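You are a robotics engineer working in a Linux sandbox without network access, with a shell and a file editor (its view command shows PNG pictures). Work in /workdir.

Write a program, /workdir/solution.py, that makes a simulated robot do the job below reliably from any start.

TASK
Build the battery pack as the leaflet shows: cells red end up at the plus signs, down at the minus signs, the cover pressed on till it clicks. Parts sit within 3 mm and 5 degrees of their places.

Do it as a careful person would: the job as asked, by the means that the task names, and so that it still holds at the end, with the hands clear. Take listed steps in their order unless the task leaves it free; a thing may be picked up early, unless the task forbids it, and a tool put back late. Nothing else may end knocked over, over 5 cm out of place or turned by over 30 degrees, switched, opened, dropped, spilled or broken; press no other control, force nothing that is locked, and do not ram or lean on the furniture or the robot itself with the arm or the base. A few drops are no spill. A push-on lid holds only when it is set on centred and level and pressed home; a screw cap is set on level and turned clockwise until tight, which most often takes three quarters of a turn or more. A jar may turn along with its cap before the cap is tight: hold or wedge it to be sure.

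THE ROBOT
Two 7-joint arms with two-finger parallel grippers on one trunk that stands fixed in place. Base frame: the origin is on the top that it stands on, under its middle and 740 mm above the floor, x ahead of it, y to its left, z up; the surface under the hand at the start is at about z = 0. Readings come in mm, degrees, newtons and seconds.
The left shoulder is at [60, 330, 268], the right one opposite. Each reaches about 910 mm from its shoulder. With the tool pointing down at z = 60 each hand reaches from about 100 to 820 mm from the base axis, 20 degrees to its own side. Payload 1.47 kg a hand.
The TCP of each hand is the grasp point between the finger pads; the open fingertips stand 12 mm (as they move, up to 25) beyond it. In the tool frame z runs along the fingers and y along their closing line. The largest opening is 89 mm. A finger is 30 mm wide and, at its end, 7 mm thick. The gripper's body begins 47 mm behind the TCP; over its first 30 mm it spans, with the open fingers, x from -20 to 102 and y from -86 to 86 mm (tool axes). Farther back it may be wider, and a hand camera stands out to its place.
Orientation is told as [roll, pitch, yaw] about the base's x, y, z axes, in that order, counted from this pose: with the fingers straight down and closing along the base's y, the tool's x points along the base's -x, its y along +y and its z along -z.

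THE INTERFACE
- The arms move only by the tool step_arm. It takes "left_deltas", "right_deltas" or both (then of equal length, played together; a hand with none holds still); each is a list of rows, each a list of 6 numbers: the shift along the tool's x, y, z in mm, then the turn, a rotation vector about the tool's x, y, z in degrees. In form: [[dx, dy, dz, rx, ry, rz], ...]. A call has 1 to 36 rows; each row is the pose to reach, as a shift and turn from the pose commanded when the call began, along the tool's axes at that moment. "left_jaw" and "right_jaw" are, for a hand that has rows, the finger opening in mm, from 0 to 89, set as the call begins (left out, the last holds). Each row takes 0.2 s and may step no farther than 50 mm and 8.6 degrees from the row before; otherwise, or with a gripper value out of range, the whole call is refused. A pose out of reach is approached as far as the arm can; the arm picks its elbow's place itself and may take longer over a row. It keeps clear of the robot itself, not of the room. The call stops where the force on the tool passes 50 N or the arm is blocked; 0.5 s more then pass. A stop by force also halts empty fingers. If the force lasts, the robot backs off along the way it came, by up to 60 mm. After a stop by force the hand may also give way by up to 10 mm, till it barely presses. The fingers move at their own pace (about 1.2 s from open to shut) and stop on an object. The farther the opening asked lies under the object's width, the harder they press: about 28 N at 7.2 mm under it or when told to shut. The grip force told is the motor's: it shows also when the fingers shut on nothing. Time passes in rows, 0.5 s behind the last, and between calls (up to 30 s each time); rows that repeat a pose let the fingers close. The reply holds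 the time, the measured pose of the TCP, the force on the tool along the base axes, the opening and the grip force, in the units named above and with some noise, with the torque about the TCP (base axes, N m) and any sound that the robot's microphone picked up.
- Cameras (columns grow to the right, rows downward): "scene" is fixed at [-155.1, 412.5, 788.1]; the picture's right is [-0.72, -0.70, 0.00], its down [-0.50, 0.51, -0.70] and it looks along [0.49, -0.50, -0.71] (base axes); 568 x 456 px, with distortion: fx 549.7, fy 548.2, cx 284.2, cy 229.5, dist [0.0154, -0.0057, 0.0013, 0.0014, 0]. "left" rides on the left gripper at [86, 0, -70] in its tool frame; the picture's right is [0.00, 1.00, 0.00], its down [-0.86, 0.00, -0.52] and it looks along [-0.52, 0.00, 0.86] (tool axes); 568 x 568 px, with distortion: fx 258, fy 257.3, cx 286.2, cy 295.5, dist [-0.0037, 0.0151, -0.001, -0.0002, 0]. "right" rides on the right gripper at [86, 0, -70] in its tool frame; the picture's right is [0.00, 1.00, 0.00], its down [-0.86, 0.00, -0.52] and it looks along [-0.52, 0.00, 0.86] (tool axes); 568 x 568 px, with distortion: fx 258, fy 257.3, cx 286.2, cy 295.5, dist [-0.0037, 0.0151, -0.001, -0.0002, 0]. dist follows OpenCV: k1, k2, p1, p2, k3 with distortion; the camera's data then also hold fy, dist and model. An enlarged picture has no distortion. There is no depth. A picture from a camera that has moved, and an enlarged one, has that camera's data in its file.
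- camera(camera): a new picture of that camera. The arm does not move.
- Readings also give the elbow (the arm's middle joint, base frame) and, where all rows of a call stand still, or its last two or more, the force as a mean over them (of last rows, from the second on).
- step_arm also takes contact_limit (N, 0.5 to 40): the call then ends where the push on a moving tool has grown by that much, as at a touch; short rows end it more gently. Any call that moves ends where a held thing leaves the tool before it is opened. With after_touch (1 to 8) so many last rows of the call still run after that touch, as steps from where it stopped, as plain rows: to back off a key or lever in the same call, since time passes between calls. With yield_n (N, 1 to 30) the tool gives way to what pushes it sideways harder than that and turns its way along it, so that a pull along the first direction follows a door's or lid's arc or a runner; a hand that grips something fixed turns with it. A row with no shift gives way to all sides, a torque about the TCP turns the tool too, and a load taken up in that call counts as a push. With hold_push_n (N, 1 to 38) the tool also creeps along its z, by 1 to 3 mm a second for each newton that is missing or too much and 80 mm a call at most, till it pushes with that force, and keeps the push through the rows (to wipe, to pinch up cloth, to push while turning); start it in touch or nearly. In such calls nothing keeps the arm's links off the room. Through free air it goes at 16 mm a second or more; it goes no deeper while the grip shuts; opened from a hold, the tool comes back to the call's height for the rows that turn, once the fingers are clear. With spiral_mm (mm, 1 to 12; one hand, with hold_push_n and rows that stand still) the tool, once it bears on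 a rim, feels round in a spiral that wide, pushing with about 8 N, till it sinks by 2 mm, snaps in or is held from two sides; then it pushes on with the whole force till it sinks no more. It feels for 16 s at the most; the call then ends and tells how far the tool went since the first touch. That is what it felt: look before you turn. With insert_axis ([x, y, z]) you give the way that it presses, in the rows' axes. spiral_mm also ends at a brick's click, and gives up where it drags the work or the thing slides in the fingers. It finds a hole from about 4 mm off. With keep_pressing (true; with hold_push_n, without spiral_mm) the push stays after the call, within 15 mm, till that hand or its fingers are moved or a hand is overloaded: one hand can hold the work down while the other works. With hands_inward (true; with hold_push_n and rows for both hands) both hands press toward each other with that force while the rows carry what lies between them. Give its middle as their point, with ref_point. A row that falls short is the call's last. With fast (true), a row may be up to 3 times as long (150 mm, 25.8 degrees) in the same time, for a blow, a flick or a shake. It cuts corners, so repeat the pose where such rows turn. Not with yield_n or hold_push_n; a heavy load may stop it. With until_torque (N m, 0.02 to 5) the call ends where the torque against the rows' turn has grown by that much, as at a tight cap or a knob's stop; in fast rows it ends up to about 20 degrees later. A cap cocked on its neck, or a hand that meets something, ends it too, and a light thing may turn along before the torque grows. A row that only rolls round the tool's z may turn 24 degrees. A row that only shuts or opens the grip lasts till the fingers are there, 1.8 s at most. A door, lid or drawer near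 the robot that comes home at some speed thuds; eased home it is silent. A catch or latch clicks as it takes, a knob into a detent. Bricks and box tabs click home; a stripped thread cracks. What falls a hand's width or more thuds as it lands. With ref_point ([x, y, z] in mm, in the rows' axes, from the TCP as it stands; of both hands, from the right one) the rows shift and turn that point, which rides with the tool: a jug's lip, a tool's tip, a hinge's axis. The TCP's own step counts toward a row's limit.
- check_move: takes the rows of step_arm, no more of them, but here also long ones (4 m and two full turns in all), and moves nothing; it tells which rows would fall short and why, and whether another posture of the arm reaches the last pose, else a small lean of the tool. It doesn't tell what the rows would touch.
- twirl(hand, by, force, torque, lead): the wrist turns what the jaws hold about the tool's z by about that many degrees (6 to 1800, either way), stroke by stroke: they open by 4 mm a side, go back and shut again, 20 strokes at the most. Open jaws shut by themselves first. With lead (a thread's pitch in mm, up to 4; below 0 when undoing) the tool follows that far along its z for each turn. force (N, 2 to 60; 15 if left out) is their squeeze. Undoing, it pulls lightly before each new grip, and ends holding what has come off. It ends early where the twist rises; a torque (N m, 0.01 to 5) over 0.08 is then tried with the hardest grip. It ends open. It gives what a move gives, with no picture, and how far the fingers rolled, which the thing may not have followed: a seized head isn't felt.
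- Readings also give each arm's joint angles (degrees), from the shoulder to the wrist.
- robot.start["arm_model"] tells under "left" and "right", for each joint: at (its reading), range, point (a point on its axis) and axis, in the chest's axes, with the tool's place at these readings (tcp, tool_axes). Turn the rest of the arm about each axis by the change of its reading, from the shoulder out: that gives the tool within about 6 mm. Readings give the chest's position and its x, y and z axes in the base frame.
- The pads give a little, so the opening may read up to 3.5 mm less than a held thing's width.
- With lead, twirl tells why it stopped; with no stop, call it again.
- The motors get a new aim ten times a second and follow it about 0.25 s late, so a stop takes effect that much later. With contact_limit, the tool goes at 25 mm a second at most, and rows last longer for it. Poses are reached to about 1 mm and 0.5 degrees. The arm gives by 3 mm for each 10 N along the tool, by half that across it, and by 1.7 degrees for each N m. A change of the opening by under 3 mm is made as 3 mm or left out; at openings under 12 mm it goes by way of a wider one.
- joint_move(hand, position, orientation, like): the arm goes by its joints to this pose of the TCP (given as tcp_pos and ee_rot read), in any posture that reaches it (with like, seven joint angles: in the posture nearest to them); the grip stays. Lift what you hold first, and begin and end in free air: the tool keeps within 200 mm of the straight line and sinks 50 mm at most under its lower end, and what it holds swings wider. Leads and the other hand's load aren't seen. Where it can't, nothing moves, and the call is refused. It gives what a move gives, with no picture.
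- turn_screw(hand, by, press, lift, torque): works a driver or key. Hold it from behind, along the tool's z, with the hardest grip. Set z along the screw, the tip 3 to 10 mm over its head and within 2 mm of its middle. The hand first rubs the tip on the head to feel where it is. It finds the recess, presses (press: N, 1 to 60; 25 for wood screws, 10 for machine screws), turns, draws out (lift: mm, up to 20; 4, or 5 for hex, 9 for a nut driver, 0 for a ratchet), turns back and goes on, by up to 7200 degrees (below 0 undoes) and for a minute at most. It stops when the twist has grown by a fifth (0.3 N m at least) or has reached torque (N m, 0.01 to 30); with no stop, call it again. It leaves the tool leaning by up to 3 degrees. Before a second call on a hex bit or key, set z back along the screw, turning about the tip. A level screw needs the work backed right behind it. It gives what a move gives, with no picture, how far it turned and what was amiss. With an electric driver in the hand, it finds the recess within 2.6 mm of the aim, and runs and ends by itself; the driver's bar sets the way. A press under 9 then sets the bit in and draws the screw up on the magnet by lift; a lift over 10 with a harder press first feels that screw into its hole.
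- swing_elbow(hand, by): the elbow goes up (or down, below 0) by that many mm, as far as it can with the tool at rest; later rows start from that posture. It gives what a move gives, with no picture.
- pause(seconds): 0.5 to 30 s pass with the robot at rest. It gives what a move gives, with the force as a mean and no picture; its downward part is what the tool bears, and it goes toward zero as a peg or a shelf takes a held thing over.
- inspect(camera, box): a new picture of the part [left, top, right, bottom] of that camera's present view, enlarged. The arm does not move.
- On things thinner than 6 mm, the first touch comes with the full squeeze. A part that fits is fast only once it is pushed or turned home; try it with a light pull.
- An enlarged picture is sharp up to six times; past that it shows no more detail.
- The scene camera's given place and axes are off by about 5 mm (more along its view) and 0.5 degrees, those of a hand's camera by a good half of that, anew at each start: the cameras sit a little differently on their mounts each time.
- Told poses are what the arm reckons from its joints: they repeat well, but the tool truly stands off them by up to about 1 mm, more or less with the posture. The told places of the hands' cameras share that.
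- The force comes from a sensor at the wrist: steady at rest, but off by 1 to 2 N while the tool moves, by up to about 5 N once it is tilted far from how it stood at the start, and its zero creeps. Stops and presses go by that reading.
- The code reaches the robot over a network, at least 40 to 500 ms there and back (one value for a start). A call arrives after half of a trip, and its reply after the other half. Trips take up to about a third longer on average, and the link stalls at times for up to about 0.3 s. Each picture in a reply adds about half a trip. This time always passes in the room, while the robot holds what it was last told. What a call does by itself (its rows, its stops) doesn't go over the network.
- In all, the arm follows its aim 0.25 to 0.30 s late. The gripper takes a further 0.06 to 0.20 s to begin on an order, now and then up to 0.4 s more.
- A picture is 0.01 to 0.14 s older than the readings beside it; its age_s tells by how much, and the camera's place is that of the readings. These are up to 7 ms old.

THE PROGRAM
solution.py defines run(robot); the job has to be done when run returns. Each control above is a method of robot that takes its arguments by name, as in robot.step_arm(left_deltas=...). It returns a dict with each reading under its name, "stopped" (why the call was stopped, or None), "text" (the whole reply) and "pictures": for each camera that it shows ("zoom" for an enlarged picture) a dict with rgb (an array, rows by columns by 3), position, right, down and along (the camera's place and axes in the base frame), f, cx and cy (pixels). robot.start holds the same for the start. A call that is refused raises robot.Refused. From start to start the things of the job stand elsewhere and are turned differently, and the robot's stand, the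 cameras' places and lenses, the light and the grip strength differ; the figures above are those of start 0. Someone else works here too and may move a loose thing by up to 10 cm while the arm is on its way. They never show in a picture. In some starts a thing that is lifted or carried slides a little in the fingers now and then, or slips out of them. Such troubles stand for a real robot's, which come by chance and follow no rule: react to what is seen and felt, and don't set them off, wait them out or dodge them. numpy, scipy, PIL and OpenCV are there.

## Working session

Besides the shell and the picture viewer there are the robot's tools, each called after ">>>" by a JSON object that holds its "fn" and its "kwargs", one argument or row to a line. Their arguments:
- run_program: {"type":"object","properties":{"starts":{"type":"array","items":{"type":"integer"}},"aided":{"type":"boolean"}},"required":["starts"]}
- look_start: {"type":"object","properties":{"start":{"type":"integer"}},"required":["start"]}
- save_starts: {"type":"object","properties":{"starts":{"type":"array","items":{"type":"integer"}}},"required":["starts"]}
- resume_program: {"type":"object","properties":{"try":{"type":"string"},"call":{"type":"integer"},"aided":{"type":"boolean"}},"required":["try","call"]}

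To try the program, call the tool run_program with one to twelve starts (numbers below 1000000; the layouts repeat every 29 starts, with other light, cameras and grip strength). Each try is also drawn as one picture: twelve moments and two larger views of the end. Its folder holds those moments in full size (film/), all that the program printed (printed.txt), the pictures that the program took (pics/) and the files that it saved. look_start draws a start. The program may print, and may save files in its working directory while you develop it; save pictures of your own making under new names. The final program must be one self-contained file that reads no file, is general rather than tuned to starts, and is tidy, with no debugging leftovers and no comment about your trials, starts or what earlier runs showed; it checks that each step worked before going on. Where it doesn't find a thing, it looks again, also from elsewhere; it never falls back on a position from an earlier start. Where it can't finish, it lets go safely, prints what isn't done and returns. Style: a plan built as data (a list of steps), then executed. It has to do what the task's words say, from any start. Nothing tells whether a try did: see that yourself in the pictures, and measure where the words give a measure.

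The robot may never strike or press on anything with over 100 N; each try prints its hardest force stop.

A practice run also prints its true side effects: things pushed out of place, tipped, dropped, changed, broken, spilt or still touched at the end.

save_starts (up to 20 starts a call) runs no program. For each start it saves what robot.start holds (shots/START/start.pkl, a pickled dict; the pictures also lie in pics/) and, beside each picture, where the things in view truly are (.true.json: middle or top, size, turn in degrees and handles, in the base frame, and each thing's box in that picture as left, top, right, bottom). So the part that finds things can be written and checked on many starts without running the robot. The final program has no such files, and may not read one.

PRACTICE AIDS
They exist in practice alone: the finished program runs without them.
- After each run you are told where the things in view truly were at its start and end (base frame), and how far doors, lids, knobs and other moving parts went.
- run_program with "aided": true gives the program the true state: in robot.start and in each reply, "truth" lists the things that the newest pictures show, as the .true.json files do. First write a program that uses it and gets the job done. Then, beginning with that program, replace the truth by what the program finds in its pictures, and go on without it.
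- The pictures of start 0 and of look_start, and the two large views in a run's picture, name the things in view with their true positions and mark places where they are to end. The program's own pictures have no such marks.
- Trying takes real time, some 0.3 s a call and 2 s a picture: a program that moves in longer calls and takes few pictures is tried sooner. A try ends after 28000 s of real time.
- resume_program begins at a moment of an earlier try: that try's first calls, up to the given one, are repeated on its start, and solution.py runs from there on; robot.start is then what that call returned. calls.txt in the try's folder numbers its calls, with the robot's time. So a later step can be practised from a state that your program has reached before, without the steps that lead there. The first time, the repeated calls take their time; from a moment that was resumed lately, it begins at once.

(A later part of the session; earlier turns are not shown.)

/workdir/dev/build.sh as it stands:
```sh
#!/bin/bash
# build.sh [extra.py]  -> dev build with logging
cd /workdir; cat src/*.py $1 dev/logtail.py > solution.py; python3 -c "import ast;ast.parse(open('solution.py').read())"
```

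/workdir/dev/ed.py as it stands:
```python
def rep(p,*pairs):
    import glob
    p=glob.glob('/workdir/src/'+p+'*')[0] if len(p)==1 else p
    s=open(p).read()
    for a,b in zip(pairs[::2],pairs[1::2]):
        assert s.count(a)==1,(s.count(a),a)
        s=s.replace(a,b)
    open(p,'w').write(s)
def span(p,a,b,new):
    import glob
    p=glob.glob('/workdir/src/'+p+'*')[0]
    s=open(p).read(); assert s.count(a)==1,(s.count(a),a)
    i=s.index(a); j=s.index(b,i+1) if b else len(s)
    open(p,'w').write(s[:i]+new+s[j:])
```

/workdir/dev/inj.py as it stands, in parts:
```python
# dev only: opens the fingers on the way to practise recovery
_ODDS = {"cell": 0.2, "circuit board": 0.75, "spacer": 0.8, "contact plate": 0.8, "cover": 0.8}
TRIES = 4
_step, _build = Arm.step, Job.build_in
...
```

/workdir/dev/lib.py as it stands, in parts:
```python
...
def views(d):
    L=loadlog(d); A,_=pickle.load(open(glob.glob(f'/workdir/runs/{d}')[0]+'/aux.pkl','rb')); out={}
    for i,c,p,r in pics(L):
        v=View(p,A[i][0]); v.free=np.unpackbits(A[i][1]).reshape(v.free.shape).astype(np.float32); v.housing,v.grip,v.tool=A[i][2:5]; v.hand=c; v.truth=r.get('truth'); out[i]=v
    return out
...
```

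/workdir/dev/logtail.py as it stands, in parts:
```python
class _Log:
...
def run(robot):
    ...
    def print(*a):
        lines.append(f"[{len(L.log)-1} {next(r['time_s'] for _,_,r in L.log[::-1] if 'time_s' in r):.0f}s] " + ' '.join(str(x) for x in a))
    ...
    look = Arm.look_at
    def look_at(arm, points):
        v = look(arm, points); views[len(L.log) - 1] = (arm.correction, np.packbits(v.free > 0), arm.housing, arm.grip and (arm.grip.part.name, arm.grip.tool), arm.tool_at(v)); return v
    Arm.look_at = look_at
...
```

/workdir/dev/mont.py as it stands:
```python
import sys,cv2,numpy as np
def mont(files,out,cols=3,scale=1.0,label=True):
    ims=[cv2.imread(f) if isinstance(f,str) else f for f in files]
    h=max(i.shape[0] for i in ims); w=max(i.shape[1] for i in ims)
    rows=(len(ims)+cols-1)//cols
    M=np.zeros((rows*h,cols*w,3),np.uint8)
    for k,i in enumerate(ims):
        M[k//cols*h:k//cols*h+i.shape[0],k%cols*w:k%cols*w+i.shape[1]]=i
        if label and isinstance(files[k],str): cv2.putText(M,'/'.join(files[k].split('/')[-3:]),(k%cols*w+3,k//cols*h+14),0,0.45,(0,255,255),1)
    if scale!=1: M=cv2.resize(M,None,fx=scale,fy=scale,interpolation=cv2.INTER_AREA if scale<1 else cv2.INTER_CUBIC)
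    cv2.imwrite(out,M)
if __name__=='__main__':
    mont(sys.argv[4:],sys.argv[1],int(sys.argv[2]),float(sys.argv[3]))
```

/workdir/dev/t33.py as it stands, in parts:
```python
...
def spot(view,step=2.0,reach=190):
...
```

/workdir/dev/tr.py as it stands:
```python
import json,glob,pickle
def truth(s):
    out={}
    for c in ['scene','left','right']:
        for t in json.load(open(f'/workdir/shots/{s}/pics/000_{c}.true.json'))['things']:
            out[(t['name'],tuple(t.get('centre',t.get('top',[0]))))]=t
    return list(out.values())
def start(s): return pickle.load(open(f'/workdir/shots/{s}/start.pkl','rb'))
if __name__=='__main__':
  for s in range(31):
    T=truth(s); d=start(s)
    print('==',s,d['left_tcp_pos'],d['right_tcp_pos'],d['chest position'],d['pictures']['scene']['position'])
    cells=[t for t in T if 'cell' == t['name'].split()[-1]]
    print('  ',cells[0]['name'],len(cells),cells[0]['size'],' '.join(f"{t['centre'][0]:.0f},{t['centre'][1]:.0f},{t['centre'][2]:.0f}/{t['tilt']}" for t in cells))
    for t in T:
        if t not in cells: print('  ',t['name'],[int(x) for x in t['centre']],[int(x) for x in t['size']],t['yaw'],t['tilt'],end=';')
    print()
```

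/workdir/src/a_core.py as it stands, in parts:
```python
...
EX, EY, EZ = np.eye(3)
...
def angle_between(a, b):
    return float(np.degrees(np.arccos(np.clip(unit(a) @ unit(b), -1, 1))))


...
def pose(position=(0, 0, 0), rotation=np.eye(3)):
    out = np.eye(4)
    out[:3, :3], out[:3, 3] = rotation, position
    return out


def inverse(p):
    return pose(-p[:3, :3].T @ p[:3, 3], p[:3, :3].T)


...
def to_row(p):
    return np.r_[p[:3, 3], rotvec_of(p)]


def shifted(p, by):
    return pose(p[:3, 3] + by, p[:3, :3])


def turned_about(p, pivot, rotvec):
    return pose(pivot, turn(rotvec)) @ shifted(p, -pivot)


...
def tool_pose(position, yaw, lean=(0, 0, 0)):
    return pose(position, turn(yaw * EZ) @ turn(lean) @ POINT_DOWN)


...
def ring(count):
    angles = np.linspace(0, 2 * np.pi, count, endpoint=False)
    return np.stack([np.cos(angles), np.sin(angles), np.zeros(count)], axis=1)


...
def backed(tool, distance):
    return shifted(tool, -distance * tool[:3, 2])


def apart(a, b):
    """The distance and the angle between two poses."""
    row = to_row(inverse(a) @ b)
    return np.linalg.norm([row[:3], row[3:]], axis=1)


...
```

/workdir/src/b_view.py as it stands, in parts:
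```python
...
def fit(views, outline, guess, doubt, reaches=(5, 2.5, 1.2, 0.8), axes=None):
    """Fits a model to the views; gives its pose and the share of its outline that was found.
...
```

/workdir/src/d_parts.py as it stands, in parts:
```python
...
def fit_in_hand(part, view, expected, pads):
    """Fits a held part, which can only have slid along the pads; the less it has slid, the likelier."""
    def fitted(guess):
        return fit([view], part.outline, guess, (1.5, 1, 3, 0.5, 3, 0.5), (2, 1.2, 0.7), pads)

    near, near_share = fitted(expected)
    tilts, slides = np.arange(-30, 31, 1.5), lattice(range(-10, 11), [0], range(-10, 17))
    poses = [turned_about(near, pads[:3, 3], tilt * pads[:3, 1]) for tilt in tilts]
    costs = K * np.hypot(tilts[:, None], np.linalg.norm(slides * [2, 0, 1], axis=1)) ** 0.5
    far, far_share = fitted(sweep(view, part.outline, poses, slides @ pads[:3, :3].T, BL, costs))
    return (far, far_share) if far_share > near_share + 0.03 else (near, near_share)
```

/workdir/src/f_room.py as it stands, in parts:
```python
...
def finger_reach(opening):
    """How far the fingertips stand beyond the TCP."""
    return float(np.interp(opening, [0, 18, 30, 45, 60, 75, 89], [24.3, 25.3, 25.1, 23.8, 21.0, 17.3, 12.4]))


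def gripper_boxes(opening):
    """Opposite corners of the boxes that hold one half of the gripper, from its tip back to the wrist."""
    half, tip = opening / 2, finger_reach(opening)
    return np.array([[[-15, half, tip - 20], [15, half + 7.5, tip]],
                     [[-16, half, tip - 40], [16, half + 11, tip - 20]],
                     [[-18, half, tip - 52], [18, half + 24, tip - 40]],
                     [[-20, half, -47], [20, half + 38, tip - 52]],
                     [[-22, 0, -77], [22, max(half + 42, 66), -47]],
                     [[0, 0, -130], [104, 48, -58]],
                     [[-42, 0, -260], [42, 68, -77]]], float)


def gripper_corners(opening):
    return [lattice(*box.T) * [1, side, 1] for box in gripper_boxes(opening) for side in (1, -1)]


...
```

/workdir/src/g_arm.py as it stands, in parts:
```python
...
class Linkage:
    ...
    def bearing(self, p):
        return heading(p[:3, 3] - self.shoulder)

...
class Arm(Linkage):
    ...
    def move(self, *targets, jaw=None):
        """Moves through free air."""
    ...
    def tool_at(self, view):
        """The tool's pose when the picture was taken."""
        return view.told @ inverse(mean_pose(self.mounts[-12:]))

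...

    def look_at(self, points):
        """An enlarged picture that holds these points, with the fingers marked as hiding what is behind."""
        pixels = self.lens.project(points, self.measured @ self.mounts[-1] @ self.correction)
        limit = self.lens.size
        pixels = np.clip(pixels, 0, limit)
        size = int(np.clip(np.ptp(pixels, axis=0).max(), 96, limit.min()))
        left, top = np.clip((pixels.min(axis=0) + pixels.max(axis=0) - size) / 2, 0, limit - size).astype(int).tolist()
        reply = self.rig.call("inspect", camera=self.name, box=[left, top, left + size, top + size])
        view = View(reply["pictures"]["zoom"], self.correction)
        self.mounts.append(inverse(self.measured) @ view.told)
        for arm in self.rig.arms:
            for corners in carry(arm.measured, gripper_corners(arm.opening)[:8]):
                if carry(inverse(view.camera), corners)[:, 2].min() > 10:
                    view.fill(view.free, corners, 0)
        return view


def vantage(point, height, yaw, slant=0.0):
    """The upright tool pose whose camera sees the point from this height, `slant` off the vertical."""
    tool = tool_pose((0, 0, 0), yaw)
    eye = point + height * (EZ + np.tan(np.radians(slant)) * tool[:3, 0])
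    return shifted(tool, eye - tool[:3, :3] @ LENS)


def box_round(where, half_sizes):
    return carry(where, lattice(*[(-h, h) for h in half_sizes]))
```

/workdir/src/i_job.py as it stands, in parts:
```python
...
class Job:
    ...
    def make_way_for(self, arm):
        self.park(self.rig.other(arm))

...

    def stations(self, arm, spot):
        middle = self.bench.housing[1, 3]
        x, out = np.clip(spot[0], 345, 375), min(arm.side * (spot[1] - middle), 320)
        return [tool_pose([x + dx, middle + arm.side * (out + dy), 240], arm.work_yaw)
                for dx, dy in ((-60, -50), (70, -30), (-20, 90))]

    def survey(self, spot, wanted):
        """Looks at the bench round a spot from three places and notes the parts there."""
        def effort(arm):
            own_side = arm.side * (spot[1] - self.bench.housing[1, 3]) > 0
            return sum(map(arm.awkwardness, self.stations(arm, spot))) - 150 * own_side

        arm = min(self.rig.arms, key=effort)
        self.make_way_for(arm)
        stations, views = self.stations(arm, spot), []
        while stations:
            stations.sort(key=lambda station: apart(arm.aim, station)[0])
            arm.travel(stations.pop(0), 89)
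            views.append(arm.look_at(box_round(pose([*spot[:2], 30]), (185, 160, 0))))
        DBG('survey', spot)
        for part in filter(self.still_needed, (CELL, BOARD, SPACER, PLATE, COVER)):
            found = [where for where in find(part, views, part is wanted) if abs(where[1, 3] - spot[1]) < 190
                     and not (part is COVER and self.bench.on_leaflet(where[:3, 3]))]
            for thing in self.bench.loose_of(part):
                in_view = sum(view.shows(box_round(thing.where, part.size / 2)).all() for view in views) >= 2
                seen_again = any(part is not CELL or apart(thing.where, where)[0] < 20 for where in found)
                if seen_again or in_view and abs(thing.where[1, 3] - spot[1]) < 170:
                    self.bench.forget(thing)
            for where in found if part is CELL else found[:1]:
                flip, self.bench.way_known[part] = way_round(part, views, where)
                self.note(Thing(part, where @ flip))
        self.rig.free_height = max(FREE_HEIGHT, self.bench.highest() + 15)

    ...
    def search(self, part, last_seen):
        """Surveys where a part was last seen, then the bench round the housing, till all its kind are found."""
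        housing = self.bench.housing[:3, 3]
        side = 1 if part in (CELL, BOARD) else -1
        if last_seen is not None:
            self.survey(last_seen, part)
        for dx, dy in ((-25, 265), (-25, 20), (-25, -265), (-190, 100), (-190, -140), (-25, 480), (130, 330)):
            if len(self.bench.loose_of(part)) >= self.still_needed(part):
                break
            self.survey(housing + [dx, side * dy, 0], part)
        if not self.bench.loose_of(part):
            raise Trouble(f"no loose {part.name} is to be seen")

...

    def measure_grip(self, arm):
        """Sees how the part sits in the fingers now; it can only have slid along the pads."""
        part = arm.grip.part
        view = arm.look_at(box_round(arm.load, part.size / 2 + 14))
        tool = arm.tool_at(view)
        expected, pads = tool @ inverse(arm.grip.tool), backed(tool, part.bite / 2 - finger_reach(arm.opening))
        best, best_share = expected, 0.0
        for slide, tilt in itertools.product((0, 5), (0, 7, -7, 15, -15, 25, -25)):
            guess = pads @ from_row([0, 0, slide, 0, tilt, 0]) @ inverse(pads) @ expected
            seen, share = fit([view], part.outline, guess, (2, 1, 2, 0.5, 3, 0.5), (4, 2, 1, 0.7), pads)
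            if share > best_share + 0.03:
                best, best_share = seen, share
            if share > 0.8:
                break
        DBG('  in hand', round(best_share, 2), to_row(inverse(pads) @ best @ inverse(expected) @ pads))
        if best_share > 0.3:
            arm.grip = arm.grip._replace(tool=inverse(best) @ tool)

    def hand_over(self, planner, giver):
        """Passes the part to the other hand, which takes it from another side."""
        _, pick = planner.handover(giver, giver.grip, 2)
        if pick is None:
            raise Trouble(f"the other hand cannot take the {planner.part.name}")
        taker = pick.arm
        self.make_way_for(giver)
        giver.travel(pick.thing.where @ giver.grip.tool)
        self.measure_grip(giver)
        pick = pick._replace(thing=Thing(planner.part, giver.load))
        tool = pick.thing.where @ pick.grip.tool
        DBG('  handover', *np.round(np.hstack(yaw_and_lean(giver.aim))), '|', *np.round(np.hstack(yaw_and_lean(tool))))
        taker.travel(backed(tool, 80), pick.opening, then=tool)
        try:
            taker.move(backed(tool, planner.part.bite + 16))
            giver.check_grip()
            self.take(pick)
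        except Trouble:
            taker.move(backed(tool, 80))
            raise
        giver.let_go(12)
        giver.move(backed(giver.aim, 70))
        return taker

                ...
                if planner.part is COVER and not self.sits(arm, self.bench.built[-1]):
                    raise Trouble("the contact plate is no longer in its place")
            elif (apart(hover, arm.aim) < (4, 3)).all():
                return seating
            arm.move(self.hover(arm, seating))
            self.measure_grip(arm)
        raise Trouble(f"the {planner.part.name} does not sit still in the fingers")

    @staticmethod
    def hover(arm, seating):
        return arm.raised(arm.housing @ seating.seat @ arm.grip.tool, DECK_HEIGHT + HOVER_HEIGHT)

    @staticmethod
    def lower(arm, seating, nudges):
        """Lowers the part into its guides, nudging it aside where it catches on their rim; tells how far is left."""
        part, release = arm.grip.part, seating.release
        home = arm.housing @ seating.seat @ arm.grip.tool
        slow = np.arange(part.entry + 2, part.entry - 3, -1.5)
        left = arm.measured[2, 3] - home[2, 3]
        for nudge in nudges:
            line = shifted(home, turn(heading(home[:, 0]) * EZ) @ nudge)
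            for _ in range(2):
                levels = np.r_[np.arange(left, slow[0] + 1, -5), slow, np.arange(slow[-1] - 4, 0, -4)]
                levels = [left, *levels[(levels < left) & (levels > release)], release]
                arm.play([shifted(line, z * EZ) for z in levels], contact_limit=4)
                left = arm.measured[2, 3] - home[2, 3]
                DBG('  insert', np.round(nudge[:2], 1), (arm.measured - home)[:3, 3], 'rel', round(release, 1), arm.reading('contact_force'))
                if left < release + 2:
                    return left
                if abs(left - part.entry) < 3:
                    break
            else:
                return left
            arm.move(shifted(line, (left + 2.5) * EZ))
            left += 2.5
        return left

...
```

```bash
cd /workdir/dev && export OMP_NUM_THREADS=1 && for p in "0.07 0.9" "0.07 1.1"; do set -- $p; echo "== $p"; K=$1 BL=$2 python3 t43.py board,cover,cell 3 12 v | grep -v "016_start38\|016_start41 278\|017_start95 230" | cut -c1-175; done
```

```text
== 0.07 0.9
013_start3 205 board 0.97 [-0.4 -0.7 -5.1 -0.4  7.3  0.5] | was  0.69
013_start9 154 board 0.9 [-0.9 -0.9 -6.2 -0.8 12.4  0.1] | was  0.56
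016_start49 220 board 0.87 [-0.9 -0.4 -0.5  0.1  3.2  0.2] | was  0.83
   pert 017_start98 180 [-2.1  1.4  3.8] 0.74 0.77 [ 2.3  0.9 -4. ]
   pert 017_start98 180 [ 0.5  0.7 -4. ] 0.74 0.72 [-1.3 -0.8  2.7]
board 47 rating [0.82 0.88 0.94] mean [ 0.34 -0.13 -0.36  0.03 -0.43  0.02] p90 [0.87 0.8  1.22 0.24 1.05 0.42] pert [0.1 0.2 1.  1.2] t 0.17
   pert 016_start37 377 [0.1 7.4 7.2] 0.82 0.65 [2.7 5.  6.7]
   pert 016_start37 377 [2.4 6.9 3.5] 0.82 0.6 [2.2 4.1 5.8]
cover 37 rating [0.84 0.87 0.9 ] mean [ 0.09 -0.1  -0.02 -0.02 -0.64 -0.02] p90 [0.87 0.82 0.7  0.13 1.08 0.25] pert [0.1 0.2 0.8 0.9] t 0.14
   pert 013_start16 221 [-2.3  3.2 -8.8] 0.7 0.71 [-3.4  2.9  1.9]
   pert 013_start9 56 [ 2.3  0.4 -4.7] 0.65 0.49 [-2.5  1.8  3.3]
   pert 015_start14 84 [-2.3  7.8 -0.5] 0.82 0.53 [ 2.8 -2.7  1. ]
   pert 015_start14 84 [ -0.9   2.3 -10.4] 0.82 0.64 [ 1.   5.3 10.2]
   pert 016_start40 161 [ 1.1  2.  -8.4] 0.81 0.87 [-2.2  1.9  1.4]
   pert 016_start40 161 [-1.   7.2 -2. ] 0.81 0.82 [ 2.3 -2.  -1.4]
   pert 016_start54 164 [ 1.2  7.5 -1.4] 0.7 0.7 [-2.3  1.9  1.4]
   pert 016_start54 164 [-3.1  5.  -1.6] 0.7 0.68 [ 2.9 -2.3 -1.6]
   pert 017_start108 104 [ 3.3  3.1 -0.2] 0.89 0.75 [-2.9  2.3  1.7]
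   pert 017_start97 104 [-2.   2.2  5.4] 0.82 0.74 [ 1.9 -2.4 -0.6]
cell 39 rating [0.7  0.79 0.85] mean [-0.06 -0.12  0.09 -0.08 -0.66 -0.  ] p90 [0.53 0.77 0.68 0.73 0.93 0.07] pert [0.4 1.3 2.7 3.4] t 0.19
== 0.07 1.1
013_start3 205 board 0.97 [-0.4 -0.7 -5.1 -0.4  7.3  0.6] | was  0.69
013_start9 154 board 0.9 [-0.9 -0.9 -6.2 -0.8 12.4  0.1] | was  0.56
016_start49 220 board 0.87 [-0.9 -0.4 -0.5  0.1  3.2  0.2] | was  0.83
   pert 017_start98 180 [-2.1  1.4  3.8] 0.74 0.77 [ 2.3  0.9 -4. ]
   pert 017_start98 180 [ 0.5  0.7 -4. ] 0.74 0.72 [-1.3 -0.8  2.7]
board 47 rating [0.82 0.88 0.94] mean [ 0.34 -0.13 -0.36  0.03 -0.43  0.02] p90 [0.87 0.8  1.23 0.24 1.05 0.42] pert [0.1 0.3 1.  1.3] t 0.17
   pert 016_start37 377 [0.1 7.4 7.2] 0.82 0.49 [1.  2.4 2.8]
   pert 016_start37 377 [2.4 6.9 3.5] 0.82 0.38 [1.8 4.8 5. ]
cover 37 rating [0.84 0.87 0.9 ] mean [ 0.09 -0.1  -0.02 -0.03 -0.64 -0.02] p90 [0.87 0.82 0.7  0.13 1.08 0.25] pert [0.1 0.2 0.7 0.9] t 0.14
   pert 013_start3 65 [1.9 7.6 2.9] 0.86 0.65 [-3.6  3.   2.2]
   pert 013_start9 56 [ 2.3  0.4 -4.7] 0.58 0.54 [-2.5  2.2  0.9]
   pert 015_start14 84 [ -0.9   2.3 -10.4] 0.82 0.66 [0.7 5.3 9.6]
   pert 016_start40 161 [ 1.1  2.  -8.4] 0.81 0.87 [-2.2  1.9  1.4]
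   pert 016_start43 222 [ 2.9  7.7 -3. ] 0.7 0.73 [-2.6  2.4  1.4]
   pert 016_start54 164 [-3.1  5.  -1.6] 0.7 0.68 [ 2.9 -2.3 -1.6]
   pert 017_start107 77 [ 0.9  1.7 -7.7] 0.85 0.71 [-3.4  2.8  2.1]
   pert 017_start110 127 [2.6 4.2 1.9] 0.77 0.8 [-2.2  1.9  1.3]
   pert 017_start97 104 [-2.   2.2  5.4] 0.82 0.74 [ 1.9 -2.4 -0.6]
   pert 017_start97 104 [-0.8  4.4  4.7] 0.82 0.74 [ 2.2 -2.9 -0.7]
cell 39 rating [0.7  0.79 0.85] mean [-0.06 -0.12  0.09 -0.08 -0.66 -0.  ] p90 [0.51 0.73 0.68 0.73 0.89 0.07] pert [0.4 1.2 2.6 3.6] t 0.19
```

```bash
cd /workdir/dev && export OMP_NUM_THREADS=1 && python3 - <<'E'
from ed import *
rep('d','costs = K *','costs = 0.06 *',', BL, costs',', 0.9, costs')
rep('f','[[-22, 0, -77], [22, max(half + 42, 66), -47]]','[[-22, 0, -77], [25, max(half + 42, 66), -47]]')
rep('g','''    def look_at(self, points):
        """An enlarged picture that holds these points, with the fingers marked as hiding what is behind."""''',
'''    def look_at(self, points, between_fingers=False):
        """An enlarged picture that holds these points, with the grippers marked as hiding what is behind."""''',
'gripper_corners(arm.opening)[:8]','gripper_corners(arm.opening)[8 * between_fingers:10]')
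span('i','    def measure_grip(','    def hand_over(','''    @staticmethod
    def measure_grip(arm):
        """Sees how the part sits in the fingers now."""
        part = arm.grip.part
        view = arm.look_at(box_round(arm.load, part.size / 2 + 14), between_fingers=True)
        tool = arm.tool_at(view)
        pads = backed(tool, part.bite / 2 - finger_reach(arm.opening))
        seen, share = fit_in_hand(part, view, tool @ inverse(arm.grip.tool), pads)
        DBG('  in hand', round(share, 2), to_row(inverse(pads) @ seen @ arm.grip.tool @ inverse(tool) @ pads))
        if share > 0.4:
            arm.grip = arm.grip._replace(tool=inverse(seen) @ tool)

''')
rep('/workdir/dev/logtail.py','def look_at(arm, points):','def look_at(arm, points, **k):','look(arm, points);','look(arm, points, **k);')
E
cat > ins.py <<'E'
import re,glob,sys,collections
# insertion outcomes by part
for pat in sys.argv[1:]:
  for f in sorted(glob.glob(f'/workdir/runs/{pat}/log.txt')):
    cur=[]
    for l in open(f):
        if 'insert' in l:
            m=re.search(r'^\[(\d+).*insert \[(.*?)\] \[(.*?)\] rel (\S+)',l); left=float(m[3].split()[2]); rel=float(m[4])
            cur.append(f"{m[1]}({','.join(m[2].split())}){left:.0f}"+('*' if left<rel+2 else ''))
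        elif 'Done:' in l or 'GAVE' in l:
            if any(not c.endswith('*') for c in cur): print(f.split('/')[3],l.split('] ')[1][6:22].strip(),' '.join(cur)[:230])
            cur=[]
E
python3 ins.py '015*' '016*' '017*'
```

```text
015_start14 cell, red end do 179(0.,0.)45 187(0.,0.)17*
015_start18 cell, red end do 156(0.,0.)45 164(0.,0.)17*
015_start19 cell, red end do 146(0.,0.)45 154(0.,0.)14*
015_start28 circuit board in 192(0.,0.)31 193(0.,0.)18*
015_start4 cell, red end do 111(0.,0.)44 119(0.,0.)13*
015_start5 cell, red end up 98(0.,0.)22 99(0.,0.)18*
015_start5 contact plate on 203(0.,0.)6 211(0.,0.)2*
015_start6 cell, red end do 139(0.,0.)45 147(0.,0.)16*
015_start6 cell, red end do 162(0.,0.)16 163(0.,0.)16
015_start9 cell, red end do 119(0.,0.)45 127(0.,0.)13*
015_start9 cell, red end do 153(0.,0.)47 161(0.,0.)47 163(1.,0.)16*
016_start31 spacer over the 242(0.,0.)28 243(0.,0.)28 250(0.,0.)28 251(0.,0.)26 258(0.,0.)28 259(0.,0.)27 269(0.,0.)27 270(0.,0.)26 341(0.,0.)20*
016_start37 cell, red end up 105(0.,0.)45 113(0.,0.)21*
016_start38 cell, red end do 472(0.,0.)45 480(0.,0.)14*
016_start39 cell, red end up 89(0.,0.)18 90(0.,0.)3*
016_start39 cell, red end up 110(0.,0.)18 111(0.,0.)17*
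016_start39 cell, red end do 154(0.,0.)45 162(0.,0.)16*
016_start39 P the cover is n 331(0.,0.)29 332(0.,0.)29 339(0.,0.)29 340(0.,0.)29 347(0.,0.)29 348(0.,0.)29 355(0.,0.)29 356(0.,0.)29 363(0.,0.)29 364(0.,0.)29 371(0.,0.)29 372(0.,0.)29 379(0.,0.)29 380(0.,0.)29 387(0.,0.)29 388(0.,0.)29 413(0.,0.)28 414(0.,0.
016_start40 cell, red end do 203(0.,0.)45 211(0.,0.)15*
016_start41 circuit board in 202(0.,0.)30 203(0.,0.)20*
016_start41 P the cover is n 279(0.,0.)40 280(0.,0.)40
016_start42 cell, red end do 154(0.,0.)45 162(0.,0.)13*
016_start42 P the cover is n 556(0.,0.)22 557(0.,0.)22
016_start43 cell, red end up 135(0.,0.)45 143(0.,0.)3*
016_start43 cell, red end up 180(0.,0.)21 181(0.,0.)16*
016_start49 cell, red end do 170(0.,0.)19 171(0.,0.)18
016_start54 cell, red end up 39(0.,0.)19 40(0.,0.)18*
016_start54 P the contact pl 460(0.,0.)8
016_start54 P the cover is n 526(0.,0.)28 534(0.,0.)28 536(1.,0.)27 538(0.,1.)24 540(-1.,0.)23 542(-0.,-1.)7 543(-0.,-1.)7 550(0.,0.)7 551(0.,0.)7 558(0.,0.)8 559(0.,0.)8
017_start100 cell, red end up 103(0.,0.)17 104(0.,0.)17*
017_start100 cell, red end do 130(0.,0.)45 138(0.,0.)13*
017_start104 cell, red end up 91(0.,0.)44 99(0.,0.)44 101(1.,0.)20*
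017_start108 cell, red end up 105(0.,0.)20 106(0.,0.)20
017_start108 cover pressed on 230(0.,0.)26 241(0.,0.)0*
017_start111 circuit board in 169(0.,0.)28 170(0.,0.)28 177(0.,0.)28 178(0.,0.)28 185(0.,0.)28 186(0.,0.)28 193(0.,0.)28 194(0.,0.)27 201(0.,0.)29 202(0.,0.)29 209(0.,0.)31 210(0.,0.)28 217(0.,0.)28 218(0.,0.)28 225(0.,0.)28 226(0.,0.)28 267(0.,0.)35 275(0.,0.
017_start113 cell, red end do 128(0.,0.)45 136(0.,0.)12*
017_start113 cell, red end do 149(0.,0.)16 150(0.,0.)16
017_start95 cell, red end up 100(0.,0.)20 101(0.,0.)20
017_start95 cell, red end do 140(0.,0.)46 148(0.,0.)16*
017_start97 cell, red end do 120(0.,0.)46 128(0.,0.)15*
017_start97 cell, red end do 141(0.,0.)46 149(0.,0.)13*
017_start97 cell, red end do 162(0.,0.)18 163(0.,0.)17
017_start98 cell, red end do 116(0.,0.)45 124(0.,0.)17 125(0.,0.)17
017_start99 cell, red end up 89(0.,0.)19 90(0.,0.)19
017_start99 cell, red end up 108(0.,0.)18 109(0.,0.)18
017_start99 cell, red end do 124(0.,0.)18 125(0.,0.)15*
017_start99 cell, red end do 151(0.,0.)45 159(0.,0.)14*
```

```bash
cd /workdir/dev && export OMP_NUM_THREADS=1 && python3 - <<'E'
from ed import *
rep('i','''                    break
            else:
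                return left
            arm.move(shifted(line''','''                    break
            if not -12 < left - part.entry < 8:
                return left
            arm.move(shifted(line''')
E
grep -H "not between" ../runs/01[1-57]*/log.txt | cut -c9-120; cat t30.py | head -40; cat t7.py
```

```text
013_start3/log.txt:[232 424s] Trying again: the spacer is not between the fingers.
013_start9/log.txt:[174 315s] Trying again: the spacer is not between the fingers.
015_start19/log.txt:[213 366s] Trying again: the spacer is not between the fingers.
015_start9/log.txt:[223 376s] Trying again: the contact plate is not between the fingers.
017_start98/log.txt:[200 315s] Trying again: the spacer is not between the fingers.
# landings: t30.py name [v] [starts...]
import lib
from lib import *
import sys,time
from multiprocessing import Pool
cv2.setNumThreads(1)
D=[d for f in sorted(glob.glob('dropset*.pkl')) for d in pickle.load(open(f,'rb'))]+[('spacer','015_start19',213,227,None,[335,-225,45],-90,50)]
D=[d for d in D if sys.argv[1] in d[0] and (len(sys.argv)<4 or any(d[1].endswith(a) for a in sys.argv[3:]))]
P={p.name:p for p in (CELL,BOARD,SPACER,PLATE,COVER)}
def one(d):
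    out=[]; lib.DBG=lambda *a: out.append(' '.join(map(str,a)))
    V=views(d[1]); vs=[V[i] for i in sorted(V) if i<=d[3]][-3:]; p=P[d[0]]
    t=time.time(); f=find(p,vs,True); t=time.time()-t
    if d[5] and p is CELL: f=sorted(f,key=lambda w:np.linalg.norm(w[:3,3]-d[5]))[:1]
    best=max([float(l.split()[2+len(p.name.split())-1]) for l in out if l.startswith('   fit')],default=0)
    s=f'{d[1]} {d[5]} {d[6]} {d[7]} | {t:.0f}s {best} '+' '.join(f'{w[:3,3].round()} {heading(w[:,0]):.0f} {angle_between(w[:3,2],EZ):.0f}' for w in f)
    c=f[0][:3,3] if f else np.array(d[5],float); ims=[]
    for v in vs:
        half=int(min(390,80*v.focal/carry(inverse(v.camera),c[None])[0,2]))
        ims.append(cv2.resize(crop(v,[(p.outline,w) for w in f],c,half,128/half,d[1]),(256,256)))
    return '\n'.join((out if sys.argv[2:3]==['v'] else [])+[s]),ims
with Pool(2) as pool: R=pool.map(one,D)
for s,_ in R: print(s)
mont([i for _,ims in R for i in ims],'/workdir/view/a.png',6,1)
from lib import *
import lib
from tr import truth
import time,sys
names={'cell':'green cell','circuit board':'blue circuit board','spacer':'white cell spacer','contact plate':'yellow contact plate','cover':'red pack cover'}
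for d in sorted(glob.glob('/workdir/runs/'+sys.argv[1])):
    n=d.split('/')[-1]; W=views(n); T=truth(int(n[9:])%29); K=sorted(W)
    for k in [int(l[1:].split()[0]) for l in open(d+'/log.txt') if 'survey' in l][:int(sys.argv[2]) if len(sys.argv)>2 else 9]:
        V=[W[j] for j in K[K.index(k)-2:K.index(k)+1]]; o=n[9:]+V[0].hand[0]
        for part in (CELL,BOARD,SPACER,PLATE,COVER):
            sh=[]; lib.DBG=lambda *a: sh.append(a[2:4]) if 'fit' in a[0] else None
            t=time.time(); G=find(part,V,False); G=G if part is CELL else G[:1]; t=time.time()-t
            C=np.array([t['centre'] for t in T if t['name']==names[part.name]])
            err=lambda p: np.linalg.norm(C-p,axis=1).min()
            good=[s for s,p in sh if err(p)<6]; bad=[s for s,p in sh if err(p)>=6]
            if G or max(bad+[0])>.25: o+=f' | {part.name[-5:]} {t:.0f}s'+(f' n={len(G)}' if part is CELL else '')+f' e{max([err(w[:3,3]) for w in G]+[0]):.1f}'+(f' t{angle_between(G[0][:3,2],EZ):.0f}' if G and part is not CELL else '')+(f' m{int(way_round(part,V,G[0])[1])}' if G and part.mark else '')+(' t'+','.join(f'{angle_between(w[:3,2],EZ):.0f}' for w in G if abs(w[2,2])<.999) if part is CELL else '')+f' {(min if part is CELL else max)(good or [0]):.2f}/{max(bad+[0]):.2f}'
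        print(o)
```

```bash
cd /workdir/dev && export OMP_NUM_THREADS=1 && (timeout 560 python3 t7.py '017*' 2 | cut -c1-200)
```

```text
100l | cell 4s n=10 e1.5 t 0.54/0.00 | board 3s e1.6 t0 m1 0.85/0.47
100r | pacer 1s e2.4 t0 1.00/0.00 | plate 1s e2.7 t0 0.84/0.00 | cover 1s e2.4 t0 m1 0.90/0.00
104l | cell 4s n=10 e2.6 t 0.53/0.00 | board 3s e0.6 t0 m1 0.87/0.43 | plate 1s e0.0 0.00/0.36
104r | pacer 1s e1.4 t0 1.00/0.00 | plate 1s e1.8 t0 0.85/0.00 | cover 1s e1.4 t0 m1 0.77/0.00
107l | cell 4s n=10 e2.1 t 0.55/0.00 | board 3s e1.5 t0 m1 0.85/0.49
107r | pacer 1s e0.7 t0 1.00/0.00 | plate 1s e1.1 t0 0.86/0.00 | cover 1s e1.8 t0 m1 0.94/0.00
108l | cell 5s n=10 e2.7 t 0.54/0.13 | board 3s e2.7 t0 m1 0.88/0.50 | plate 1s e0.0 0.00/0.38
108r | pacer 1s e1.1 t0 1.00/0.00 | plate 1s e1.9 t0 0.86/0.00 | cover 1s e2.4 t0 m1 0.81/0.00
110l | cell 4s n=10 e1.7 t 0.55/0.00 | board 3s e1.9 t0 m1 0.85/0.49
110r | pacer 1s e1.8 t0 0.99/0.00 | plate 1s e1.7 t0 0.83/0.00 | cover 1s e3.0 t0 m1 0.82/0.00
111l | cell 4s n=10 e2.2 t 0.54/0.00 | board 3s e2.9 t0 m1 0.88/0.52
111r | cell 7s n=9 e216.0 t 0.00/0.54 | board 2s e387.3 t90 m1 0.00/0.78 | pacer 1s e2.6 t0 0.75/0.00 | cover 0s e1.3 t0 m1 0.89/0.00
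113l | cell 5s n=10 e1.8 t 0.53/0.00 | board 3s e2.3 t0 m1 0.90/0.46 | plate 1s e0.0 0.00/0.31
113r | pacer 1s e0.3 t0 1.00/0.00 | plate 1s e0.9 t0 0.84/0.00 | cover 1s e2.0 t0 m1 0.83/0.32
114l | cell 4s n=10 e2.7 t 0.57/0.00 | board 3s e3.2 t0 m1 0.90/0.57
114r | pacer 1s e0.8 t0 1.00/0.00 | plate 1s e1.3 t0 0.86/0.00 | cover 1s e2.4 t0 m1 0.83/0.00
95l | cell 3s n=10 e1.4 t 0.54/0.00 | board 3s e1.9 t0 m1 0.87/0.56 | plate 1s e0.0 0.00/0.29
95r | pacer 1s e1.1 t0 1.00/0.00 | plate 1s e0.9 t0 0.86/0.00 | cover 1s e1.9 t0 m1 0.89/0.00
97l | cell 4s n=10 e2.3 t 0.52/0.00 | board 3s e0.8 t0 m1 0.82/0.45
97r | pacer 1s e1.1 t0 1.00/0.00 | plate 1s e0.7 t0 0.86/0.00 | cover 1s e2.8 t0 m1 0.83/0.00
98l | cell 4s n=10 e2.5 t 0.51/0.00 | board 3s e2.9 t0 m1 0.87/0.49
98r | pacer 1s e0.9 t0 1.00/0.00 | plate 1s e2.0 t0 0.85/0.00 | cover 1s e1.4 t0 m1 0.82/0.27
99l | cell 3s n=10 e2.5 t 0.55/0.00 | board 3s e2.9 t0 m1 0.88/0.59 | plate 1s e0.0 0.00/0.41
99r | pacer 1s e1.0 t0 1.00/0.00 | plate 1s e1.6 t0 0.85/0.00 | cover 1s e2.0 t0 m1 0.86/0.37
```

```bash
cd /workdir/dev && export OMP_NUM_THREADS=1 && for p in board cover cell; do timeout 250 python3 t30.py $p x | cut -c1-130; done
```

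```text
016_start29 [446, 130, 37] -90 5 | 4s 0.8 [448. 131.  36.] -90 4 [448. 131.  37.] -90 4 [448. 131.  36.] -90 4 [448. 131.  36.] -9
016_start30 [340, 90, 10] -94 91 | 3s 0.72 [341.  91.   9.] -95 91 [341.  91.   9.] 85 89 [341.  91.  10.] -94 91 [341.  91.  10.]
016_start31 [346, -122, 42] -84 0 | 4s 0.72 [ 346. -121.   41.] -84 0 [ 346. -121.   41.] -84 0 [ 346. -121.   41.] -84 0 [ 346. -
016_start37 [332, 81, 12] -107 93 | 3s 0.63 [334.  82.  11.] -106 92 [334.  82.  11.] 74 88 [334.  82.  11.] -106 92 [334.  82.  1
016_start38 [347, 85, 14] -127 92 | 3s 0.77 [348.  86.  16.] -127 94 [348.  86.  16.] 53 86 [347.  87.  14.] -127 92 [347.  87.  1
016_start39 [420, 0, 2] 20 90 | 3s 0.73 [420.   2.   3.] -161 90 [420.   2.   3.] 19 90 [421.   1.   1.] 20 90 [421.   1.   1.] 20
016_start41 [357, -23, 41] -90 26 | 2s 0.89 [359. -24.  41.] -91 26 [359. -24.  41.] -91 154 [359. -24.  41.] 89 154 [359. -24.  4
016_start42 [403, 98, 2] 177 90 | 2s 0.91 [401.  99.   3.] 177 90 [401.  99.   3.] -3 90 [401.  99.   3.] 177 90 [401.  99.   3.] 
016_start43 [363, 316, 23] -80 66 | 3s 0.78 [363. 316.  23.] -81 66 [363. 316.  23.] 99 114 [363. 316.  23.] -80 65 [363. 316.  23
016_start49 [302, 44, 39] 89 176 | 4s 0.8 [303.  47.  39.] -91 3 [303.  47.  39.] -91 3 [304.  45.  41.] -91 3 [304.  44.  41.] -9
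016_start54 [297, -47, 32] 91 173 | 4s 0.71 [298. -46.  34.] -88 8 [298. -46.  33.] -88 8 [298. -46.  33.] -88 8 [298. -46.  33.] 
016_start29 [300, -339, 23] -113 5 | 1s 0.83 [ 299. -341.   22.] -114 5 [ 299. -341.   23.] -113 5 [ 300. -340.   24.] -114 4
016_start30 [311, -217, 28] 84 2 | 1s 0.77 [ 312. -219.   27.] -97 3 [ 312. -219.   27.] -97 3 [ 312. -219.   27.] -97 3
016_start37 [343, -145, 57] -92 42 | 0s 0.86 [ 343. -147.   57.] -92 42 [ 343. -147.   58.] -92 42 [ 343. -147.   57.] -92 42
016_start39 [331, -349, 26] -163 180 | 1s 0.85 [ 331. -350.   25.] -163 0 [ 331. -350.   25.] -163 0 [ 331. -350.   25.] -163 0
016_start40 [229, -263, 22] 18 9 | 1s 0.75 [ 227. -264.   21.] -161 10 [ 227. -264.   21.] -161 11 [ 227. -264.   21.] -162 9
016_start41 [182, -22, 21] -137 4 | 1s 0.71 [182. -22.  19.] -138 4 [182. -22.  19.] -138 4 [182. -21.  19.] -137 4
016_start42 [348, -150, 58] -89 44 | 1s 0.94 [ 347. -150.   58.] -89 44 [ 347. -150.   58.] -89 44 [ 348. -150.   58.] -89 44
016_start49 [289, -207, 56] 87 41 | 1s 0.91 [ 289. -207.   56.] -93 41 [ 289. -207.   56.] -93 41 [ 289. -207.   56.] -93 42
016_start54 [156, -536, 26] 7 0 | 1s 0.88 [ 156. -537.   25.] -173 0 [ 156. -537.   25.] -173 0 [ 156. -537.   25.] -173 0
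016_start29 [379, -5, 9] 164 90 | 4s 0.91 [381.  -4.   9.] -106 90
016_start29 [334, 91, 38] -23 90 | 6s 0.88 [335.  90.  39.] -113 90
016_start30 [421, -3, 9] -180 90 | 5s 0.7 [420.  -4.  12.] 90 90
016_start37 [404, 131, 18] -34 90 | 5s 0.7 [405. 131.  18.] -128 90
016_start38 [-139, -1, -731] -128 90 | 6s 0.73 [181. 287.  34.] 0 0
016_start38 [341, 106, 14] -144 99 | 6s 0.67 [342. 107.  15.] -93 104
016_start40 [372, 37, 46] 18 30 | 4s 0.52 [369.  21.  45.] 0 0
016_start42 [338, 80, 18] 125 73 | 7s 0.57 [337.  80.  18.] 90 72
016_start43 [447, 73, 27] -134 129 | 5s 0.87 [447.  72.  26.] 179 126
016_start43 None None None | 2s 0.94 [153. 341.  33.] 0 0 [270. 360.  45.] -0 180 [320. 384.  45.] -0 180 [220. 385.  45.] -0 180
016_start49 [363, 230, 42] -23 0 | 3s 0.83 [363. 231.  42.] 0 0
```

```bash
cd /workdir/dev && export OMP_NUM_THREADS=1 && python3 t30.py cell v t40 | cut -c1-130; grep -n "DROP cell" -A22 ../runs/016_start40/log.txt | cut -c1-150 | grep -v "   cell\|   fit" | head -30
```

```text
   cell 0.41 [351.72  -7.5   52.04] [0. 0. 1.]
   cell 0.37 [330.89  -6.76  51.27] [0. 0. 1.]
   cell 0.33 [330.34 340.1   32.74] [-0.  0. -1.]
   cell 0.32 [367.57  19.38  44.74] [0. 0. 1.]
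   cell 0.28 [377.59 189.89  45.72] [ 0.21  0.98 -0.01]
   cell 0.26 [219.57 206.88  37.77] [0. 0. 1.]
   fit cell 0.52 [351.64  -7.84  52.37] [-0.  0. -0.]
   fit cell 0.43 [330.64  -7.36  51.75] [-0. -0.  0.]
   fit cell 0.0 [330.34 340.1   32.74] [180.   0.   0.]
   fit cell 0.41 [368.55  21.04  45.19] [0.01 0.   0.  ]
   fit cell 0.31 [378.22 188.39  46.78] [-77.14 -63.85 -77.14]
   fit cell 0.33 [222.47 188.88  40.37] [-24.14  -1.93  -0.39]
016_start40 [372, 37, 46] 18 30 | 3s 0.52 [369.  21.  45.] 0 0
78:[59 106s] DROP cell [347.3  14.6 183.8]
79-[62 110s] Trying again: the cell is not between the fingers.
80-[65 114s]   sits 0.0 [-0.  0. -0.  0.  0.  0.]
81-[67 117s]   sits 0.0 [-0.  0. -0.  0.  0.  0.]
82-[73 124s] survey [351.2 -49.8 176. ]
```

View /workdir/view/a.png

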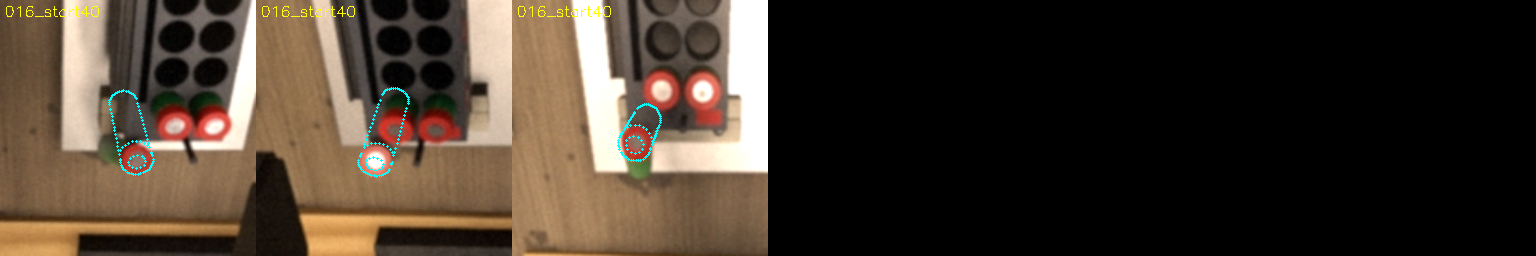

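```bash
cd /workdir/dev && sed -n '82,135p' ../runs/016_start40/log.txt | cut -c1-150 | grep -v "   cell\|   fit" | head -24
```

```text
[73 124s] survey [351.2 -49.8 176. ]
[73 124s]   pick 9 left [368.55  21.04  45.19] tool [368.55  21.04  90.99] 60.0 0.0 -0.0 -0.0 open 34.0
[75 132s]   take 0.29 [-0.13  0.74 -0.7   0.5  -0.49  0.  ]
[75 132s] Trying again: the cell is no longer where it was seen.
[78 137s]   sits 0.0 [-0.  0. -0.  0.  0.  0.]
[80 140s]   sits 0.0 [-0.  0. -0.  0.  0.  0.]
[86 147s] survey [368.55  21.04  45.19]
[86 147s]   pick 33 left [367.83  22.09  42.43] tool [367.83  22.09  88.23] 30.0 -0.0 -0.0 -0.0 open 34.0
```

```bash
cd /workdir/dev && sed -n '135,260p' ../runs/016_start40/log.txt | cut -c1-150 | grep -v "   cell\|   fit\|sits" | head -16; export OMP_NUM_THREADS=1; cat > t47.py <<'E'
from lib import *
V=views('016_start40'); ims=[]
for a in (73,86):
  vs=[V[i] for i in sorted(V) if i<=a][-3:]
  g=pose([368.5,21,45]); top=g[:3,3]+32.5*EZ
  for lean in np.r_[np.zeros((1,3)),15*ring(5),30*ring(10)]:
    s=turned_about(g,top,lean)
    w,sh=fit(vs,cell_outline,s,(4,4,4,9,9,3),(4,2.5,1.5),pose(s[:3,3]))
    shares=[fit([v],cell_outline,w,(1.2,1.2,1.2,.2,.2,.2),(3,1.5,.8))[1] for v in vs]
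    if np.mean(shares)>0.42: print(a,lean.round(),round(sh,2),np.round(shares,2),w[:3,3].round(),round(angle_between(w[:3,2],EZ)))
E
python3 t47.py
```

```text
[86 147s]   pick 33 left [367.83  22.09  42.43] tool [367.83  22.09  88.23] 30.0 -0.0 -0.0 -0.0 open 34.0
[88 155s]   take 0.33 [ 0.03 -0.38  0.04 -0.02 -0.06  0.  ]
[88 155s] Trying again: the cell is no longer where it was seen.
[100 172s] survey [367.83  22.09  42.43]
[100 172s]   posture left -3 -> 38 [ 33. -22.   4. 136.   2.  65. -54.] [  3. -25.  30. 136.  13.  67. -65.] False
[108 184s] survey [319.5  215.01  61.66]
[108 184s]   pick 43 left [367.81  22.13  42.27] tool [367.81  22.13  88.07] 90.0 -0.0 0.0 -0.0 open 25.0
[110 198s]   take 0.3 [-0.23  0.34 -0.05 -0.02 -0.02  0.  ]
[110 198s] Trying again: the cell is no longer where it was seen.
[110 198s] GAVE UP the cell is not in its place after 4 tries
[110 198s] Done: cell, red end up, in bore 5.
[110 198s]   pick 0 left [220.16 199.41  33.49] tool [220.17 199.39  79.29] 90.0 0.0 -0.0 -0.0 open 34.0
[111 200s]   posture left -3 -> 4 [  8.   1.  37. 132.  -1.  47. -44.] [-31.  -7.  75. 130.   8.  52. -51.] False
[115 205s]   take 0.86 [-0.3  -1.38 -0.02  0.42  0.12 -0.  ]
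[117 209s]   shut 18.5 28.0 [ 0.7  0.5 -0.4]
[120 214s]   track 0.81 [ 0.33  0.05  0.16 -0.   -0.    0.01]
73 [15.  0.  0.] 0.39 [0.42 0.41 0.49] [369.  30.  46.] 18
73 [30.  0.  0.] 0.42 [0.57 0.45 0.46] [368.  38.  49.] 34
73 [ 24. -18.   0.] 0.46 [0.4  0.57 0.46] [379.  34.  50.] 35
86 [0. 0. 0.] 0.37 [0.41 0.34 0.65] [369.  23.  42.] 2
86 [15.  0.  0.] 0.47 [0.43 0.34 0.67] [371.  30.  43.] 16
86 [30.  0.  0.] 0.5 [0.47 0.59 0.42] [368.  37.  47.] 30
86 [24. 18.  0.] 0.46 [0.39 0.83 0.39] [360.  34.  47.] 29
86 [ 24. -18.   0.] 0.43 [0.48 0.46 0.45] [379.  35.  48.] 35
```

```bash
cd /workdir/dev && export OMP_NUM_THREADS=1 && python3 - <<'E'
from ed import *
span('i','    def stations(','        while stations:','''    def stations(self, arm, spot, circling):
        """Three poses for looking at a spot, from all round it or else from high above."""
        housing_x, middle, _ = self.bench.housing[:3, 3]
        x, out = np.clip(spot[0], 345, 375), min(arm.side * (spot[1] - middle), 320)
        if circling:
            centre = np.array([min(spot[0], housing_x + 90), middle + arm.side * out, 30])
            return [vantage(centre, 220, arm.bearing(pose(centre)) + yaw, 27) for yaw in (85, 180, 275)]
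        return [tool_pose([x + dx, middle + arm.side * (out + dy), 240], arm.work_yaw)
                for dx, dy in ((-60, -50), (70, -30), (-20, 90))]

    def survey(self, spot, wanted, circle_it=False):
        """Looks at the bench round a spot from three places and notes the parts there."""
        def effort(option):
            arm, circling = option
            own_side = arm.side * (spot[1] - self.bench.housing[1, 3]) > 0
            return sum(map(arm.awkwardness, self.stations(arm, spot, circling))) - 150 * own_side - 200 * circling

        arm, circling = min(itertools.product(self.rig.arms, {False, circle_it}), key=effort)
        self.make_way_for(arm)
        stations, views = self.stations(arm, spot, circling), []
''')
rep('i',"stations.sort(key=lambda station: apart(arm.aim, station)[0])","stations.sort(key=lambda station: apart(arm.aim, station).sum())",
"self.survey(last_seen, part)","self.survey(last_seen, part, circle_it=len(self.bench.failed_picks) % 2 == 1)","DBG('survey', spot)","DBG('survey', spot, circling)")
E
cd .. && dev/build.sh dev/inj.py && cat dev/drops.sh dev/show.sh
```

```text
#!/bin/bash
for d in /workdir/runs/$1; do echo -n "== ${d##*/}: "; grep 'DROP\|Trying\|GAVE\|Traceback\|Error\|drag \|tamp\|swept\|swing\|REFUSED\|blocked\|Stopped\|force on' $d/log.txt | grep -v 'not between' | sed -E 's/^\[([0-9]+) [0-9]+s\] +/\1 /; s/Trying again: //; s/the //g; s/\[.*//; s/is not seen in its place/unseen/; s/ is to be seen//; s/is not in its place after.*//; s/circuit |contact //' | cut -c1-60 | tr '\n' '|'; echo; done
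#!/bin/bash
# show.sh run-glob : troubles only
for d in /workdir/runs/$1; do echo "== ${d##*/}"; grep -v '   fit\|   cell\|Done\|calib\|agreement\|  track \|  take \|  shut\|in hand\|  sits\|  pick\|  posture\|insert \[0. 0.\]' $d/log.txt | cut -c1-${2:-150} | head -${3:-14}; tail -1 $d/log.txt | cut -c1-80; done
```

```bash
cd /workdir && sed -i 's/^TRIES = 4/TRIES = 6/; s/"cell": 0.2/"cell": 0.15/' dev/inj.py && dev/build.sh dev/inj.py
```

```text
(no output)
```

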